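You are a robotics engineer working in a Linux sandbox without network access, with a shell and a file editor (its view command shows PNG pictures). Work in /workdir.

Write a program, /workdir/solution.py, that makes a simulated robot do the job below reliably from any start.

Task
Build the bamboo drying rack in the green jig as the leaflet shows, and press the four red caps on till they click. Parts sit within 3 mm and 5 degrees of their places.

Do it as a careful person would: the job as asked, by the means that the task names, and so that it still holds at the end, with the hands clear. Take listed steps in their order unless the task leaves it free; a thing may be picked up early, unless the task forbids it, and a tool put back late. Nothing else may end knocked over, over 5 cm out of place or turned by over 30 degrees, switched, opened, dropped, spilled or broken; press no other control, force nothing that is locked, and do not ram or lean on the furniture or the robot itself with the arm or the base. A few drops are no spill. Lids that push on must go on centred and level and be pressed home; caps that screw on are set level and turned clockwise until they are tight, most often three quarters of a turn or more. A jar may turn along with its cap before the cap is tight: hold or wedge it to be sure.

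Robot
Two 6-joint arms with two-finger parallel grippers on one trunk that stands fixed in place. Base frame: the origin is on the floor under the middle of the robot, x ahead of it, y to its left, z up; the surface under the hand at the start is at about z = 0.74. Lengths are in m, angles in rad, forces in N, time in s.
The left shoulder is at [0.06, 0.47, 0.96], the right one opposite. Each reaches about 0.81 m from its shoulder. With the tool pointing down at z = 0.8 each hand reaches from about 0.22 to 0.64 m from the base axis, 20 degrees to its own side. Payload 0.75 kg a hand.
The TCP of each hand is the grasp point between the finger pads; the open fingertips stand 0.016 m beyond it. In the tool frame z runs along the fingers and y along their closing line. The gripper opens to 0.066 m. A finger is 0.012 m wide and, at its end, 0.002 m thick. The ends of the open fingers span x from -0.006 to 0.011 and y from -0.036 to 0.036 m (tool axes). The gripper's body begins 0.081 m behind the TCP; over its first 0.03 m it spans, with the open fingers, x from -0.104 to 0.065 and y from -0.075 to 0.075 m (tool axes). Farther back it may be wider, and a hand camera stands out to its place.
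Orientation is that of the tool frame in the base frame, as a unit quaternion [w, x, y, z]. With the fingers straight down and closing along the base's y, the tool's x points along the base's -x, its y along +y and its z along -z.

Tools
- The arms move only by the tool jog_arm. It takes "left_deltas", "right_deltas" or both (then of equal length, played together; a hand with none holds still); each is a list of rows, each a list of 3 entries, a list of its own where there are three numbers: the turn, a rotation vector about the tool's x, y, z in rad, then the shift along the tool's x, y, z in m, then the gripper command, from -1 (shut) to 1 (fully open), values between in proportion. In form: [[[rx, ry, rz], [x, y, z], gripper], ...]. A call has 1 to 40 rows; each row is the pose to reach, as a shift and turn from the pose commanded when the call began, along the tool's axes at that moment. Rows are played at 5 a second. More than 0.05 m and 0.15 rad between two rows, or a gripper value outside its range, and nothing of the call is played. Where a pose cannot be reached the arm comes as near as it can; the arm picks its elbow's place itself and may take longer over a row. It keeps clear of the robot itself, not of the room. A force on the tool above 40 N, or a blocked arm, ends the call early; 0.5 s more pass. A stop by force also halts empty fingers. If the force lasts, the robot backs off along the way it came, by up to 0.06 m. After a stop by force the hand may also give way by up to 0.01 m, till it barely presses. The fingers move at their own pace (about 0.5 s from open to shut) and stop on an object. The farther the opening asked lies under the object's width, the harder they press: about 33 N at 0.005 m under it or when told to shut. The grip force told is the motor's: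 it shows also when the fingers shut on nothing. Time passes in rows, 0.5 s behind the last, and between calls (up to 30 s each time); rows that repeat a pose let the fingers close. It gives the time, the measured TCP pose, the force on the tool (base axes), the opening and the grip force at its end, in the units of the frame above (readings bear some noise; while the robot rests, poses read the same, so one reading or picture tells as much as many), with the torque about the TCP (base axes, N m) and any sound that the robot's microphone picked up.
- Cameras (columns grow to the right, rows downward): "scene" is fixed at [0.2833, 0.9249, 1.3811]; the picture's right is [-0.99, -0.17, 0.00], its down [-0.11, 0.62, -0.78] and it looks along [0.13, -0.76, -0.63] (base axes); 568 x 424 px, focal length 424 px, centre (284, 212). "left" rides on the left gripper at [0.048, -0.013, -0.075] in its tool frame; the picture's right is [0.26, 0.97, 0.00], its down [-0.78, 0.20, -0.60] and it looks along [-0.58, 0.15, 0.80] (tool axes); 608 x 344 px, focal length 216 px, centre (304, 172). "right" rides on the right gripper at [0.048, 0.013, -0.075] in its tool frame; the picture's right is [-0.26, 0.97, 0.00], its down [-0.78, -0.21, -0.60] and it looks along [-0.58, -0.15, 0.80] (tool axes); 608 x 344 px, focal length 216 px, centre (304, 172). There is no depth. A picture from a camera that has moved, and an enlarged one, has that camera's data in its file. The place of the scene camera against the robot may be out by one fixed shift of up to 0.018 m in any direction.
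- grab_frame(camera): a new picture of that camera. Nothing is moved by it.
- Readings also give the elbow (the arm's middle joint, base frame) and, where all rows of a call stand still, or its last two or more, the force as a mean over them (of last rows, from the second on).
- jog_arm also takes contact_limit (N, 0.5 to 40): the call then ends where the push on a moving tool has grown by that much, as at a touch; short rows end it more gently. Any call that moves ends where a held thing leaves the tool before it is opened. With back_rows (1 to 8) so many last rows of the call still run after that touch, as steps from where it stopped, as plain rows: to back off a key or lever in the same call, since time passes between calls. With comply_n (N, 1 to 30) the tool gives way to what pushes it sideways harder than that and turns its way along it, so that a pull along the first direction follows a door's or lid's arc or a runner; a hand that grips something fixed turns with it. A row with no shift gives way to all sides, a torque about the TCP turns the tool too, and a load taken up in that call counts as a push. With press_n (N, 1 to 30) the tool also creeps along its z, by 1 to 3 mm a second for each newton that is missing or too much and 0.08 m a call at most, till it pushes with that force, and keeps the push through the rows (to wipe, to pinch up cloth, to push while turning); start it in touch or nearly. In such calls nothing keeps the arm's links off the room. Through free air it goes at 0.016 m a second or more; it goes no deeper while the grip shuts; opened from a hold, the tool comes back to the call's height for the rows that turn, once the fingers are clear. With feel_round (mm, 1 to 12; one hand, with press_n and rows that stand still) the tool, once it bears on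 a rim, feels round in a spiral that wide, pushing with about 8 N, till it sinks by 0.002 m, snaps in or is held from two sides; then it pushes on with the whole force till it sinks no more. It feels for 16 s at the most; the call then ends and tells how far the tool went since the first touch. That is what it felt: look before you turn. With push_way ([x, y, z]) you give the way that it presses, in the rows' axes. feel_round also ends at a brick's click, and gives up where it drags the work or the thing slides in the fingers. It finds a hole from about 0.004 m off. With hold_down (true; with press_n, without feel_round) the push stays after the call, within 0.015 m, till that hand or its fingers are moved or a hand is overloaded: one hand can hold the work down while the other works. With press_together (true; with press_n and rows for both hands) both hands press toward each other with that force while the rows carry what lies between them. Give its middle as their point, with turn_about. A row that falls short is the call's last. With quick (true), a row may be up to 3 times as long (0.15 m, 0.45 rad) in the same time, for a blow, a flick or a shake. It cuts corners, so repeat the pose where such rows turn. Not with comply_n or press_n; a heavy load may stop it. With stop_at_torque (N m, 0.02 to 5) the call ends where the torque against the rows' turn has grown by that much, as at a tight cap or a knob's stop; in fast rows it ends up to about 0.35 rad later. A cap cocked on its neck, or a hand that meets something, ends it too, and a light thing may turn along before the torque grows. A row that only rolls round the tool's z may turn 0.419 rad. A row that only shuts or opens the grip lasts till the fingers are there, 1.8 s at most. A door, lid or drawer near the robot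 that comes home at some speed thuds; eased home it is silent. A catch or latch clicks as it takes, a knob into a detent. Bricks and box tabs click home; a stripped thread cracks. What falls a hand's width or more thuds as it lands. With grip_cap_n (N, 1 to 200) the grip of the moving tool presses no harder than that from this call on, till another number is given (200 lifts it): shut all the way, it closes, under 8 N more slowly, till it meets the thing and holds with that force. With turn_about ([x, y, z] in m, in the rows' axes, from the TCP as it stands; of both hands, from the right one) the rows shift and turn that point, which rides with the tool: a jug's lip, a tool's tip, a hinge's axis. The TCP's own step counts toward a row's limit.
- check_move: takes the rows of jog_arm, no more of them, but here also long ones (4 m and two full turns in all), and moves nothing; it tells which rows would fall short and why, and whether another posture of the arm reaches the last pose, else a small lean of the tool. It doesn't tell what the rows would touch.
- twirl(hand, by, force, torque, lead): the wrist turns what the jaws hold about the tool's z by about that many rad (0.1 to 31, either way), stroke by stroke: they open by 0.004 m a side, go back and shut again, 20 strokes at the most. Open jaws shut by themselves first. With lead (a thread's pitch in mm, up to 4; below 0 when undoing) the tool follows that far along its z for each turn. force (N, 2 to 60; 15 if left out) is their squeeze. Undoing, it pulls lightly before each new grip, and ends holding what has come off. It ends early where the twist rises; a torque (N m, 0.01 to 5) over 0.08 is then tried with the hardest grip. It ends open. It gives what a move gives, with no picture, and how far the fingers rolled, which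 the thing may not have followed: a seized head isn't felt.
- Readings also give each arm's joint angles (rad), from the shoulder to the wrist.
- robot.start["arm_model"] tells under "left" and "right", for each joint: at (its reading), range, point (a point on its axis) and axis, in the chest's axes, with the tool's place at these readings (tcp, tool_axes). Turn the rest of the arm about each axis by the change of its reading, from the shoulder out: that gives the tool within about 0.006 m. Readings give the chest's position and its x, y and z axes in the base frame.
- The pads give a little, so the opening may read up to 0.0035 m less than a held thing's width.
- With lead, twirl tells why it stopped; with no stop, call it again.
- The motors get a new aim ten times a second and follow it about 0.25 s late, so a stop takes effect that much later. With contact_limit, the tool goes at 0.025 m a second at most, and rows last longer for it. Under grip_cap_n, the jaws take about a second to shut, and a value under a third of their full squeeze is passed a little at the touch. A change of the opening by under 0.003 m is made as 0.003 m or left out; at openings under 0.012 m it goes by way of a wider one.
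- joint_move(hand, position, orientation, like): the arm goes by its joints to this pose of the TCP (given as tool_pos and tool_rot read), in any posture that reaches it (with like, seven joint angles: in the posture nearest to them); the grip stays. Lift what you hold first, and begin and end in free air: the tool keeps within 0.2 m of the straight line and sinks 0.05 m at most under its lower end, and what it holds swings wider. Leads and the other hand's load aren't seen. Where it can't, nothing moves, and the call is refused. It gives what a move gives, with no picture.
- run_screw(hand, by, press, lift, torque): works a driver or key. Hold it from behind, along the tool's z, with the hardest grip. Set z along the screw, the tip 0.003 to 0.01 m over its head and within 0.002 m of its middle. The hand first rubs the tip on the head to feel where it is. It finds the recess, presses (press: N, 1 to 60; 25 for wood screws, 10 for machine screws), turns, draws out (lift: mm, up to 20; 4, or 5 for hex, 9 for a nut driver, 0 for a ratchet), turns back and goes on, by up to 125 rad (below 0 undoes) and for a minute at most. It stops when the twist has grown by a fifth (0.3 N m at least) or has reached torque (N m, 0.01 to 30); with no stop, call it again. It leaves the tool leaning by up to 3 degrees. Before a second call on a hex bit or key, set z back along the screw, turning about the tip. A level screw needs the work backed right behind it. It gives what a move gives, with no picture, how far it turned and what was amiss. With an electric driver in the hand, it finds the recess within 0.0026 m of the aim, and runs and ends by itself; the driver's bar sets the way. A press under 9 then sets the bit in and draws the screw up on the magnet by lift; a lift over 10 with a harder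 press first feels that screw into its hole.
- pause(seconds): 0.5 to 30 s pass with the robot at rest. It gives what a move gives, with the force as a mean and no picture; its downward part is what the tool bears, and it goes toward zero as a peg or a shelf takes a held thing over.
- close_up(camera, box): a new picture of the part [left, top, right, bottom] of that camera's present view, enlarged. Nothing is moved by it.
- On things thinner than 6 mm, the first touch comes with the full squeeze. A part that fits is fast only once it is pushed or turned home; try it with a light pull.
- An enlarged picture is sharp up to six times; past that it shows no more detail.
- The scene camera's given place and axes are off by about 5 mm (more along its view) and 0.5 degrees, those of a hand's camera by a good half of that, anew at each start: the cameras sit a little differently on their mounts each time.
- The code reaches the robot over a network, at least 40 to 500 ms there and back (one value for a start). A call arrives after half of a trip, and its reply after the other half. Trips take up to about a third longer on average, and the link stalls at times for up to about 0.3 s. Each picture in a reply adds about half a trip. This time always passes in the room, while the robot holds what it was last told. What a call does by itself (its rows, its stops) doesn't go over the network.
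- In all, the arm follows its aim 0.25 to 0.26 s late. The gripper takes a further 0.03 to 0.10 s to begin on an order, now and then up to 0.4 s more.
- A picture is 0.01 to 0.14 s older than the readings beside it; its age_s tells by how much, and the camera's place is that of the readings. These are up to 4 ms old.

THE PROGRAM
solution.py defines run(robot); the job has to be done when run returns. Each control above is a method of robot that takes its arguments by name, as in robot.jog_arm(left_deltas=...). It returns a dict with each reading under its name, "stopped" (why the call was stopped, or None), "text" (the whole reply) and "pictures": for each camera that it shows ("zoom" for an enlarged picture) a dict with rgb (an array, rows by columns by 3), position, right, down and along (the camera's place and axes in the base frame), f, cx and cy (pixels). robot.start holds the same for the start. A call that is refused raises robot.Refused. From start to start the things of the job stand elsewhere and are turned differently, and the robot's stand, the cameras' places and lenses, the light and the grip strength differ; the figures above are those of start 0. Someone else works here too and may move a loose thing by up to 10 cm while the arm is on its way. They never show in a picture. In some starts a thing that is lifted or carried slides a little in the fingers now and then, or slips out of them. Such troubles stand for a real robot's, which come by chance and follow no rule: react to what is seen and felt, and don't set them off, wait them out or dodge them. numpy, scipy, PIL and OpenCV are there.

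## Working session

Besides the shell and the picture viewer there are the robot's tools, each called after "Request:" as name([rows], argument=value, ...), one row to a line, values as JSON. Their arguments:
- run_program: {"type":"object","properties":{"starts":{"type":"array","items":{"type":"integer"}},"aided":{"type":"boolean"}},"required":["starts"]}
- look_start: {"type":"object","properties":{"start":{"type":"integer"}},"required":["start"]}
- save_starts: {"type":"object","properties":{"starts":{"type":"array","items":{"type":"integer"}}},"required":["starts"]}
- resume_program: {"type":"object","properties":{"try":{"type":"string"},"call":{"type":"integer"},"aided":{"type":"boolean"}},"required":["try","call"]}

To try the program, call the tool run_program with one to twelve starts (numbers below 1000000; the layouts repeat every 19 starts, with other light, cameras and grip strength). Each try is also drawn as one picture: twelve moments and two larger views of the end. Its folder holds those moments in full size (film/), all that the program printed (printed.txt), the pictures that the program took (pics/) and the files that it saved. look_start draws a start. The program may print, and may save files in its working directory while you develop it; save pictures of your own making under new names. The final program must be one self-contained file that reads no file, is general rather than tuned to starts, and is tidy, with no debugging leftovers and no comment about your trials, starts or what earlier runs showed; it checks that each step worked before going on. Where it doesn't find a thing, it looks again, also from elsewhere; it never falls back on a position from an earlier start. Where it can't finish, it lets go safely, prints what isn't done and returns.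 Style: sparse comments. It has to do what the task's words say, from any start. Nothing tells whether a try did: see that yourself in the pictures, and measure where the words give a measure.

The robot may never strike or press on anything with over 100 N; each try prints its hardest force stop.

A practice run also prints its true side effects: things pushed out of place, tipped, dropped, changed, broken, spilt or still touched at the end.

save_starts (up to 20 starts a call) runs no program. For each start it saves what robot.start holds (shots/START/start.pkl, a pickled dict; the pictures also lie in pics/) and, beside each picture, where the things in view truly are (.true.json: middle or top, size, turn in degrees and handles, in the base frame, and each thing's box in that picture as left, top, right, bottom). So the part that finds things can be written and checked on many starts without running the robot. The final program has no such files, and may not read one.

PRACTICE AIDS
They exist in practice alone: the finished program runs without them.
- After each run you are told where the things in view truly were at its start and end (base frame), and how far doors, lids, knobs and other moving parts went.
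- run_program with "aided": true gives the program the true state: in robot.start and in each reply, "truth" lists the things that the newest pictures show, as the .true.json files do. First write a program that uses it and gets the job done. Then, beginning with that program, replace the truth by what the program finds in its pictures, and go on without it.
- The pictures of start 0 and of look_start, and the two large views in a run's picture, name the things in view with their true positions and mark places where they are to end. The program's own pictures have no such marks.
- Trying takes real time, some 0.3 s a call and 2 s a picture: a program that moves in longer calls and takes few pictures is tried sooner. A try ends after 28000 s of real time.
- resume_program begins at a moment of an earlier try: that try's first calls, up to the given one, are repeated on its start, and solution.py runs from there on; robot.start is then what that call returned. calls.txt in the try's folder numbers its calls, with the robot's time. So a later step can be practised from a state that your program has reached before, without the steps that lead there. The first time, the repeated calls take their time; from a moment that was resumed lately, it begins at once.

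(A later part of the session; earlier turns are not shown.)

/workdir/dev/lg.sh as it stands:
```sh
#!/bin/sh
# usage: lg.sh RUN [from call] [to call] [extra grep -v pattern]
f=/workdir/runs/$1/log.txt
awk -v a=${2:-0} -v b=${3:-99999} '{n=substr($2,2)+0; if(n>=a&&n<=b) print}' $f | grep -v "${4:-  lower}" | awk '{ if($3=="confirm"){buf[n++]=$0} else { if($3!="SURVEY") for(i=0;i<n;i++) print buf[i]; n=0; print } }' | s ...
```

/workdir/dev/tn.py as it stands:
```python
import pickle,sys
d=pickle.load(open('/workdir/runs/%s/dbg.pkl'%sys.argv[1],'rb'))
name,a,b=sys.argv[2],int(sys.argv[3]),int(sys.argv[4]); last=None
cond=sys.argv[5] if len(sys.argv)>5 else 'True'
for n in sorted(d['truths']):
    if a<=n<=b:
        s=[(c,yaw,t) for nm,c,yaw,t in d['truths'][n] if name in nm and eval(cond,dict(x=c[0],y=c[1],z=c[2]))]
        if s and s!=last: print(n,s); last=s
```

```bash
cd /workdir; dev/lg.sh 045_start98 1165 1310 | grep -v "slid \|   try \|hollow\|try " | cut -c1-165 | head -75; python dev/tn.py 045_start98 "dowel cap" 1185 1235 | cut -c1-200 | awk 'NR%3==0' | head -14
```

```text
#1165 in_hand fit 780 [0.8 1.4 -0.7] mm [0.9 -0.1 0. ] deg share 1.00 n 23
#1166 cap fit 781 [-0.8 0.4 0.6] mm [0.2 0.1 0. ] deg share 1.00 n 31
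#1166 cap turned fit 782 [-1. 0.4 0.6] mm [0.3 0.8 0. ] deg share 1.00 n 31
#1166 anchor [-0.5 0.7 0.1] mm [-0.1 -0.1 -0. ] deg
#1173 PECK cap stirred left -4.1
#1174 in_hand fit 784 [0.5 1.5 -0.5] mm [1. -0.1 0. ] deg share 1.00 n 21
#1175 cap fit 785 [-0.6 0.3 0.5] mm [0.3 0.1 0. ] deg share 1.00 n 31
#1175 cap turned fit 786 [-0.6 0.3 0.6] mm [0.3 0.5 0. ] deg share 1.00 n 31
#1175 PECK cap high end left -4.0
#1184 PECK cap in left 2.0
#1185 in_hand fit 787 [0.6 1.3 -0.5] mm [0.4 -0. 0. ] deg share 1.00 n 24
#1186 cap fit 788 [-0.4 0.4 0.5] mm [0.5 -0. 0. ] deg share 0.88 n 28
#1186 cap turned fit 789 [-0.4 0.4 0.5] mm [0.4 -0.2 0. ] deg share 0.88 n 28
#1187 press [0. 0.1 0.8] lag 18.6 F [3.3 3. 10.6] gap 17.7 
#1188 OFF right [-24.9 -1.2 -21.8] mm [-0.1 -4.2 0.3] deg q [0.84, 0.87, 1.09, -0.06, 0.79, 0.07] rows 5 
#1188 press [0. -0.6 1.1] lag 28.7 F [3.2 4.2 15.4] gap 17.7 
#1189 OFF right [-31.2 -1.6 -28.7] mm [-0.3 -5.3 0.4] deg q [0.84, 0.87, 1.08, -0.05, 0.79, 0.07] rows 5 
#1189 press [-0.3 -1.4 1.1] lag 36.8 F [1.5 3. 18. ] gap 17.7 
#1190 OFF right [-39.1 -2.1 -37.8] mm [-0.2 -6.9 0.7] deg q [0.83, 0.87, 1.09, -0.05, 0.8, 0.07] rows 5 
#1190 press [-0.6 -2.1 0.9] lag 47.0 F [11.3 12.3 21.9] gap 17.7 
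#1191 OFF right [-45.1 -2.6 -46.3] mm [-0.4 -8. 1. ] deg q [0.83, 0.87, 1.09, -0.05, 0.81, 0.08] rows 5 
#1191 press [-1.7 -3.9 -0.6] lag 55.8 F [7.4 8.6 22.2] gap 18.0 
#1192 OFF right [-52.2 -2.7 -56. ] mm [-0.3 -9.6 0.6] deg q [0.83, 0.87, 1.09, -0.05, 0.81, 0.07] rows 5 
#1192 press [-2.4 -4.5 -2.1] lag 65.7 F [8.7 11.2 31. ] gap 17.7 
#1193 press [-1.1 -1.3 -2.6] lag -0.4 F [-6.1 -6.1 3. ] gap 17.7 
#1194 seated cap [-1.6 -1. -2.7] yaw -0.1 roll -0.3 pitch -1.0 lag -4.0
#1201 confirm cap fit 790 [490.1 -2.2 793.5] yaw 29.1 roll 0.2 pitch -0.9 share 0.99 shown 1.00 colour 0.94
#1213 press [0.6 -1.6 2.6] lag 19.8 F [2.6 2.9 9.9] gap 0.0 
#1214 OFF right [-23. -2.4 -22.3] mm [-0.1 -3.8 0.5] deg q [0.83, 0.85, 1.06, -0.04, 0.84, 0.07] rows 5 
#1214 press [0.2 -2.5 2.5] lag 28.5 F [2.4 1.6 14.5] gap 0.0 
#1215 OFF right [-29.5 -2.6 -29.6] mm [-0.1 -5. 0.6] deg q [0.83, 0.85, 1.06, -0.05, 0.84, 0.07] rows 5 
#1215 press [-0.1 -3.1 2.4] lag 37.0 F [5.9 5.6 18.4] gap 0.0 
#1216 OFF right [-37.3 -2.9 -39. ] mm [-0.1 -6.6 0.6] deg q [0.83, 0.85, 1.06, -0.04, 0.84, 0.07] rows 5 
#1216 press [-0.4 -3.6 2.4] lag 47.6 F [5.5 4.3 22.9] gap 0.0 
#1217 OFF right [-44.2 -3.5 -48.6] mm [-0.2 -7.9 0.8] deg q [0.83, 0.85, 1.06, -0.04, 0.86, 0.07] rows 5 
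#1217 press [-0.9 -4.7 2.3] lag 57.7 F [3.5 2.8 26.3] gap 0.0 
#1218 OFF right [-51.8 -3.6 -58.1] mm [-0.3 -9.8 0.8] deg q [0.83, 0.85, 1.06, -0.04, 0.85, 0.07] rows 5 
#1218 press [-0.8 -4.7 2.1] lag 67.6 F [13.2 12.9 34. ] gap 0.0 
#1219 press [-0.1 -0.6 2.6] lag 0.6 F [-7.5 -7.9 2.3] gap 0.0 
#1221 WAY direct cap [490.1 -2.2 793.5] yaw 29.1 roll 0.2 pitch -0.9 left cost 2.8 lean 30 at [1.3 4.8 21.9] open 0.044 -> [488.8 -2.5 794. ] yaw 60.3 roll 0.0 pitch
#1224 pregrasp fit 791 [0.6 -2.1 0.1] mm [-0.3 -0.1 0. ] deg share 1.00 shown 0.00 colour 0.96
#1231 pregrasp fit 792 [-0.1 -0.6 0.3] mm [-0.3 -0.1 0. ] deg share 1.00 shown 0.00 colour 0.97
#1232 picked cap gap 18.0
#1236 in_hand fit 793 [-1.1 0.4 0.5] mm [0.4 -0.3 0. ] deg share 0.88 n 30
#1237 cap fit 795 [-2. 0.4 0.9] mm [0.5 -0.3 0. ] deg share 0.82 n 32
#1237 cap turned fit 796 [0.5 0.4 0.2] mm [0.4 -10. 0. ] deg share 0.92 n 36
#1239 in_hand fit 797 [0.3 0.4 0.2] mm [0.5 -0. -0. ] deg share 0.97 n 29
#1240 cap fit 798 [0.7 0.3 -0.7] mm [-0. -0.3 -0. ] deg share 0.86 n 32
#1240 cap turned fit 799 [1.2 0.3 -0.6] mm [0.2 -6. -0. ] deg share 0.92 n 35
#1240 anchor [0.1 1.1 0.8] mm [-0.1 -0. -0. ] deg
#1245 PECK cap stirred left -4.5
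#1246 in_hand fit 801 [-0.5 0.3 0.2] mm [0.4 -0.1 -0. ] deg share 0.93 n 28
#1247 cap fit 802 [-0.1 0.2 0.1] mm [-0.1 -0.1 -0. ] deg share 0.95 n 36
#1247 cap turned fit 803 [0.1 0.3 0.1] mm [-0.1 -2.1 -0. ] deg share 0.95 n 36
#1247 PECK cap high end left -4.1
#1252 PECK cap in left 4.9
#1253 in_hand fit 804 [-0.5 0.3 0.2] mm [0.2 -0. -0. ] deg share 0.97 n 28
#1254 cap fit 805 [0.1 0.2 -0.1] mm [-0.1 0. -0. ] deg share 0.95 n 37
#1254 cap turned fit 806 [0. 0.2 -0.1] mm [-0.1 0.4 -0. ] deg share 0.92 n 36
#1255 press [2.1 1. 5.1] lag 19.7 F [-1.2 1.4 12.2] gap 18.0 
#1256 OFF left [-21.8 1.2 -23.3] mm [-0.1 -4.1 0.2] deg q [0.85, 0.95, 0.87, -0.03, 0.99, 0.13] rows 5 
#1256 press [1.8 1.6 5.1] lag 28.1 F [6.3 -7.3 16.3] gap 18.0 
#1257 OFF left [-27.8 1.4 -30.7] mm [-0.1 -5.5 0.2] deg q [0.85, 0.95, 0.88, -0.04, 0.99, 0.13] rows 5 
#1257 press [2. 2.1 5. ] lag 36.3 F [4.7 -3.7 20. ] gap 18.0 
#1258 OFF left [-33.5 1.7 -40.5] mm [0. -6.7 0.3] deg q [0.85, 0.95, 0.88, -0.03, 1.0, 0.13] rows 5 
#1258 press [1.3 3.7 4.7] lag 46.5 F [9.2 -7.9 23.6] gap 18.0 
#1259 OFF left [-37.1 1.5 -46.5] mm [0.1 -7.5 0.5] deg q [0.85, 0.95, 0.88, -0.03, 1.0, 0.12] rows 5 
#1259 press [-0.5 5.7 0.1] lag 52.3 F [4.3 -3.7 26.3] gap 17.1 
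#1260 OFF left [-44.7 1. -60.5] mm [0.2 -9.2 0.6] deg q [0.85, 0.95, 0.88, -0.03, 1.0, 0.12] rows 5 
#1260 press [-0.6 5.8 -0.2] lag 66.4 F [6.6 -6.6 34.3] gap 16.8 
#1261 press [0.6 3.7 0.2] lag 0.5 F [-11. 11.8 5.8] gap 16.8 
#1262 seated cap [3.9 2. 0.3] yaw -0.2 roll 0.7 pitch 0.9 lag -10.2
#1270 confirm cap fit 807 [496.6 1.1 798.5] yaw 49.6 roll 0.2 pitch 0.9 share 0.88 shown 1.00 colour 0.96
#1270 WAY direct cap [496.6 1.1 798.5] yaw 49.6 roll 0.2 pitch 0.9 left cost 3.1 lean 30 at [2.5 4.3 21.9] open 0.044 -> [488.8 -2.5 794. ] yaw 75.3 roll 0.0 pitch 0
#1273 pregrasp fit 814 [-0.9 -2.6 0.8] mm [0. 0. 0.] deg share 0.98 shown 0.00 colour 0.96
1188 [([0.485, -0.008, 0.803], -166.0, 0), ([0.327, -0.367, 0.749], -70.0, 0), ([0.484, 0.238, 0.803], 178.0, 0), ([0.334, 0.237, 0.803], 164.0, 0)]
1191 [([0.484, -0.009, 0.803], -164.0, 2), ([0.327, -0.367, 0.749], -70.0, 0), ([0.484, 0.237, 0.803], 178.0, 0), ([0.334, 0.237, 0.803], 164.0, 0)]
1213 [([0.486, -0.008, 0.803], -163.0, 1), ([0.327, -0.367, 0.749], -70.0, 0), ([0.484, 0.237, 0.803], 178.0, 0), ([0.334, 0.237, 0.803], 164.0, 0)]
1217 [([0.484, -0.009, 0.803], -163.0, 2), ([0.327, -0.367, 0.749], -70.0, 0), ([0.484, 0.237, 0.803], 178.0, 0), ([0.334, 0.236, 0.803], 164.0, 0)]
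1232 [([0.485, -0.007, 0.803], -162.0, 0), ([0.327, -0.367, 0.749], -70.0, 0), ([0.484, 0.237, 0.803], 178.0, 0), ([0.334, 0.236, 0.803], 164.0, 0)]
1235 [([0.479, -0.001, 0.841], -130.0, 8), ([0.327, -0.367, 0.749], -70.0, 0), ([0.479, 0.24, 0.82], 178.0, 7), ([0.33, 0.24, 0.806], 164.0, 7)]
```

```bash
cd /workdir; ls dev dev/src; wc -l dev/src/*; ls | head -50
```

```text
dev:
F.npz
X.npz
build.sh
cal.pkl
cal.py
cal2.pkl
cal2.py
cal3.py
caperr.py
cmp.py
collect.py
dims.py
e2.py
e3.py
e4.py
e5.py
e6.py
ed.py
ev.sh
exp_fr.py
exp_ins.py
exp_tip.py
fake.py
final.py
fing.py
fr.py
fr2.py
fr3.py
fr4.py
gm.py
gm2.py
j.py
k0.py
lab.pkl
label.py
lg.sh
lib.py
meas.py
mont.py
plot.py
scat.py
show.py
slx.py
src
src_017
src_025
src_027
src_033
src_035
src_042
t_bare.py
t_capscore.py
t_cast.py
t_cock.py
t_cover.py
t_det.py
t_one.py
t_pair.py
t_plan.py
t_slack.py
t_slid.py
t_tint.py
t_tint2.py
t_tint3.py
tail.py
tint.pkl
tn.py
tr.py
v0.py
z.py

dev/src:
a_geom.py
b_arm.py
c_shapes.py
d_colour.py
e_vision.py
e_world.py
f_calib.py
g_bench.py
h_plan.py
i_build.py
   105 dev/src/a_geom.py
   241 dev/src/b_arm.py
   164 dev/src/c_shapes.py
    42 dev/src/d_colour.py
   272 dev/src/e_vision.py
   229 dev/src/e_world.py
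   181 dev/src/f_calib.py
   170 dev/src/g_bench.py
   252 dev/src/h_plan.py
   574 dev/src/i_build.py
  2230 total
__pycache__
dev
pics
runs
shots
solution.py
start0
```

```bash
cd /workdir; cat dev/src/b_arm.py
```

```text
# ---------------------------------------------------------------- arms

JOINTS = [0, 1, 3, 4, 5, 6]
OPEN = 0.066
STIFFNESS = np.array([43, 265, 227, 10, 37, 10])
FRICTION = np.array([0, 0.007, 0.007, 0, 0.002, 0])
# The range used of each joint (elbow up, wrist bent down), and the margins kept from its two ends.
USED = np.array([(-9, 9), (-9, 9), (0.15, 9), (-1.6, 1.6), (0.08, 9), (-9, 9)])
MARGINS = np.array([(0.1, 0.1), (0.1, 0.03), (0.15, 0.12), (0.15, 0.15), (0.14, 0.12), (0.1, 0.1)])
# Joint offsets, sag per joint torque, camera mount: expected value and spread.
CAL_MEAN = np.r_[np.zeros(6), np.array([0.02, 0.02, 0.1, 0.15]) * DEG, np.zeros(6)]
CAL_SPREAD = np.r_[np.array([0.7, 0.7, 0.7, 2, 2.5, 5]) * DEG, np.array([0.04, 0.04, 0.2, 0.2]) * DEG,
                   [3 * MM] * 3, [0.35 * DEG] * 3]


class Arm:
    """One arm. Poses are true ones: the readings, corrected by the calibration."""

    def __init__(self, robot, hand):
        start = robot.start
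        model = start["arm_model"][hand]
        chest = pose(np.array(start["chest axes"]).T, start["chest position"])
        self.robot, self.hand = robot, hand
        self.side = 1 if hand == "left" else -1
        self.q0 = np.array(model["at"])[JOINTS]
        self.limits = np.clip(np.array(model["range"])[JOINTS], USED[:, :1], USED[:, 1:])
        self.points = apply(chest, np.array(model["point"])[JOINTS])
        self.axes = unit(np.array(model["axis"])[JOINTS] @ chest[:3, :3].T)
        self.tool0 = pose(square(chest[:3, :3] @ np.array(model["tool_axes"]).T), apply(chest, model["tcp"]))
        self.shoulder = self.points[1]
        self.wrist = apply(inv(self.tool0), self.points[4])
        self.span = norm(self.points[2] - self.points[1]) + norm(self.points[4] - self.points[2])
        self.mount = inv(self.tool0) @ camera_pose(start["pictures"][hand])
        self.cal = CAL_MEAN.copy()
        self.opening = OPEN
        self.heard = ""
        self.tint = np.ones(3)
        self.trail = np.zeros(6)
        self.read(start)
        self.command = self.fk(self.q)

    def chain(self, q):
        T, points, axes = np.eye(4), [], []
        for point, axis, angle in zip(self.points, self.axes, q - self.q0):
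            points.append(T[:3, :3] @ point + T[:3, 3])
            axes.append(T[:3, :3] @ axis)
            R = rot(axis * angle)
            T = T @ pose(R, point - R @ point)
        return T @ self.tool0, np.array(points), np.array(axes)

    def fk(self, q):
        return self.chain(q)[0]

    def linearise(self, q, goal):
        T, points, axes = self.chain(q)
        J = np.vstack([np.cross(axes, T[:3, 3] - points).T, axes.T])
        return J, np.r_[goal[:3, 3] - T[:3, 3], rotvec(goal[:3, :3] @ T[:3, :3].T)]

    def solve(self, goal, q):
        for _ in range(30):
            J, e = self.linearise(q, goal)
            if np.abs(e).max() < 1e-6:
                break
            step = np.linalg.solve(J.T @ J + 1e-6 * np.eye(6), J.T @ e)
            q = q + step * min(1, 0.4 / np.abs(step).max())
        return q, np.abs(e).max() < 1e-4

    def stretch(self, T):
        return norm(apply(T, self.wrist) - self.shoulder)

    def effort(self, T):
        """How awkward the tool poses are; infinite where they, or the poses above them, are out of reach."""
        out = T[..., :3, :3] @ self.wrist + T[..., :3, 3] - self.shoulder
        level = norm(out[..., :2], axis=-1)
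        stretch = np.hypot(level, np.maximum(np.abs(out[..., 2]), np.abs(out[..., 2] + 0.08)))
        aside = np.abs(wrap(np.arctan2(-T[..., 1, 0], -T[..., 0, 0]) - np.arctan2(out[..., 1], out[..., 0])))
        forearm = np.arctan2(out[..., 2], level) - np.arccos(np.minimum(norm(out, axis=-1) / self.span, 1))
        bent = (T[..., :2, 2] * out[..., :2]).sum(-1) / level * np.sin(forearm) - T[..., 2, 2] * np.cos(forearm)
        cost = (np.maximum(stretch - 0.53, 0) / 0.045) ** 2 + (aside / 2.2) ** 4 + np.maximum(0.3 - bent, 0) / 0.1
        return np.where((stretch < self.span - 0.013) & (level > 0.21) & (aside < 2.8) & (bent > 0.05), cost, np.inf)

    def posture(self, T, care=1.0):
        """Joint angles that keep that share of the margins, or None."""
        if not 0.2 < self.stretch(T) < self.span - 0.004 - 0.004 * care:
            return None
        w, w0 = apply(T, self.wrist) - self.shoulder, self.points[4] - self.shoulder
        swing = wrap(np.arctan2(w[1], w[0]) - np.arctan2(w0[1], w0[0]))
        q = self.q0.copy()
        q[0] += swing * self.axes[0, 2]
        q[5] = wrap(q[5] + (heading(T) - heading(self.tool0) - swing) * np.sign(self.axes[5, 2]))
        q, found = self.solve(T, q)
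        q[5] = wrap(q[5])
        room = ((q - self.cal[:6])[:, None] - self.limits) * [1, -1]
        return q if found and (room > care * MARGINS).all() else None

    def raised(self, T, height):
        """The pose above T at that height, or as near to it as the arm reaches."""
        out = unit((T[:3, 3] - self.shoulder) * [1, 1, 0])
        for aside in (0, -0.01, 0.01, -0.02, 0.02, -0.04, 0.04):
            above = shift(*out[:2] * aside, height - T[2, 3]) @ T
            if self.posture(above) is not None:
                return above
        return T

    def load(self, q):
        """Rough gravity torque on the four joints that sag."""
        T, points, axes = self.chain(q)
        torque = np.zeros(6)
        for at, weight, last in (((points[1] + points[2]) / 2, 7.8, 2), ((points[2] + points[4]) / 2, 6.9, 3),
                                 ((points[4] + T[:3, 3]) / 2, 8.8, 6)):
            torque[:last] += (axes * np.cross(at - points, [0, 0, -weight])).sum(1)[:last]
        return torque[1:5]

    def bend(self, load, cal):
        return cal[:6] + np.r_[0, cal[6:10] * load, 0]

    def true_tool(self, q):
        return self.fk(q + self.bend(self.load(q), self.cal))

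    def lens(self, cal=None):
        return self.mount @ twist((self.cal if cal is None else cal)[10:])

    @property
    def tool(self):
        return self.true_tool(self.q)

    @property
    def lag(self):
        """How far the tool stands above its command."""
        return self.fk(self.q)[2, 3] - self.command[2, 3]

    def read(self, reply):
        h = self.hand
        q = np.array(reply[h + "_joint angles"])[JOINTS]
        J, e = self.linearise(q, pose(quat_matrix(reply[h + "_tool_rot"]), reply[h + "_tool_pos"]))
        w = np.repeat([1e-4, 7e-4], 3) ** -2
        self.q = q + np.linalg.solve(J.T @ (J * w[:, None]) + np.eye(6) / 8e-4 ** 2, J.T @ (w * e))
        self.gap = reply[h + "_finger_gap"]
        self.force = np.array(reply[h + "_wrist_force"])
        self.heard += " ".join(line for line in reply["text"].splitlines() if line.startswith(("sound", "heard")))

    def call(self, control, **arguments):
        try:
            return getattr(self.robot, control)(**arguments)
        except self.robot.Refused as refusal:
            raise Trouble(f"{control} was refused ({refusal})") from refusal

    def play(self, path):
        """Plays motor poses as rows."""
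        for i in range(0, len(path), 40):
            grip = float(np.clip(2 * self.opening / OPEN - 1, -1, 1))
            steps = [untwist(inv(self.command) @ T).round(7) for T in path[i:i + 40]]
            rows = [[s[3:].tolist(), s[:3].tolist(), grip] for s in steps]
            reply = self.call("jog_arm", **{self.hand + "_deltas": rows})
            self.read(reply)
            trace("jog", self, reply)
            self.command = self.command @ twist(steps[-1])
            astray = norm(rotvec(self.command[:3, :3].T @ self.fk(self.q)[:3, :3])) > 0.3
            if reply["stopped"] or astray or "out of reach" in reply["text"]:
                trace("short", self, reply, path)
                self.command = self.fk(self.q)
                raise Trouble(f"the {self.hand} arm stopped" if reply["stopped"] else "a pose is out of reach")
        trace("played", self, reply, path)

    def motor_pose(self, T, force=(0, 0, 0)):
        """The pose to command so that the tool stands at T and pushes with that force."""
        q = self.posture(T, -0.3)
        if q is None:
            raise Trouble("a pose is out of reach")
        q = q - self.bend(self.load(q), self.cal) + force @ self.linearise(q, T)[0][:3] / STIFFNESS
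        return self.fk(q), q

    def between(self, A, B, spin, n):
        """Poses on the way: the wrist swings round the shoulder while the tool keeps its tilt and height."""
        a, b = apply(A, self.wrist) - self.shoulder, apply(B, self.wrist) - self.shoulder
        swing = wrap(np.arctan2(b[1], b[0]) - np.arctan2(a[1], a[0]))
        rest = rotvec(rz(-spin) @ B[:3, :3] @ A[:3, :3].T)
        most = max(norm(a), norm(b), self.span - 0.015)
        path = []
        for t in np.arange(1, n + 1) / n:
            R = rz(t * spin) @ rot(t * rest) @ A[:3, :3]
            out = rz(t * swing) @ (a + t * (rz(-swing) @ b - a))
            out[2] = A[2, 3] + t * (B[2, 3] - A[2, 3]) + R[2] @ self.wrist - self.shoulder[2]
            out[:2] *= min(1, np.sqrt(most ** 2 - out[2] ** 2) / norm(out[:2]))
            path.append(pose(R, self.shoulder + out - R @ self.wrist))
        return path

    def route(self, goals, pace):
        path, A, qa = [], self.command, self.q
        for goal in goals:
            B, qb = self.motor_pose(goal)
            spin = (qb - qa)[[0, 5]] @ np.sign(self.axes[[0, 5], 2])
            spin += wrap(heading(B) - heading(A) - spin)
            rough = [A] + self.between(A, B, spin, 12)
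            steps = np.array([untwist(inv(S) @ T) for S, T in zip(rough, rough[1:])])
            rows = max(norm(steps[:, :3], axis=1).max() / pace, norm(steps[:, 3:], axis=1).max() / min(0.125, 5 * pace))
            path += self.between(A, B, spin, int(12 * rows) + 1)
            A, qa = B, qb
        return path

    def move(self, *goals, pace=0.03):
        path = self.route(goals, pace)
        self.play(path + path[-1:])

    def nudge(self, step, turn=(0, 0, 0), rows=1):
        self.play([moved(self.command, np.r_[step, turn] * t) for t in np.arange(1, rows + 1) / rows])

    def friction(self):
        return FRICTION + [0, 0.0007 * self.load(self.q)[0], 0, 0, 0, 0]

    def note_trail(self, before):
        """Learns, from a free step that began at these angles, how far the joints stand off their command."""
        step = self.q - before
        trail = self.solve(self.command, self.q)[0] - self.q - np.sign(step) * self.friction()
        self.trail += 0.7 * (trail - self.trail) * ((np.abs(step) > 7e-4) | (FRICTION == 0))

    def take_up(self, way=(0, 0, 0)):
        """Sheds all load and takes up the joints' friction, so that the tool sets off straight along the way."""
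        turns = np.linalg.solve(self.linearise(self.q, self.command)[0], np.r_[way, 0, 0, 0])
        self.glide(self.fk(self.q + self.trail + np.sign(turns) * self.friction()), (0.5, 1, 1))

    def glide(self, B, shares):
        self.play([self.command @ twist(untwist(inv(self.command) @ B) * t) for t in shares])

    def yielding(self, force):
        """The shift and turn of the command that make the tool push with that force."""
        J = self.linearise(self.q, self.command)[0]
        return J @ (force @ J[:3] / STIFFNESS)

    def set_fingers(self, opening):
        self.opening = opening
        self.play([self.command] * 3)

    def picture(self, box=None):
        if box is None:
            reply = self.call("grab_frame", camera=self.hand)
        else:
            reply = self.call("close_up", camera=self.hand, box=[int(v) for v in box])
        return View(next(iter(reply["pictures"].values())), self)
```

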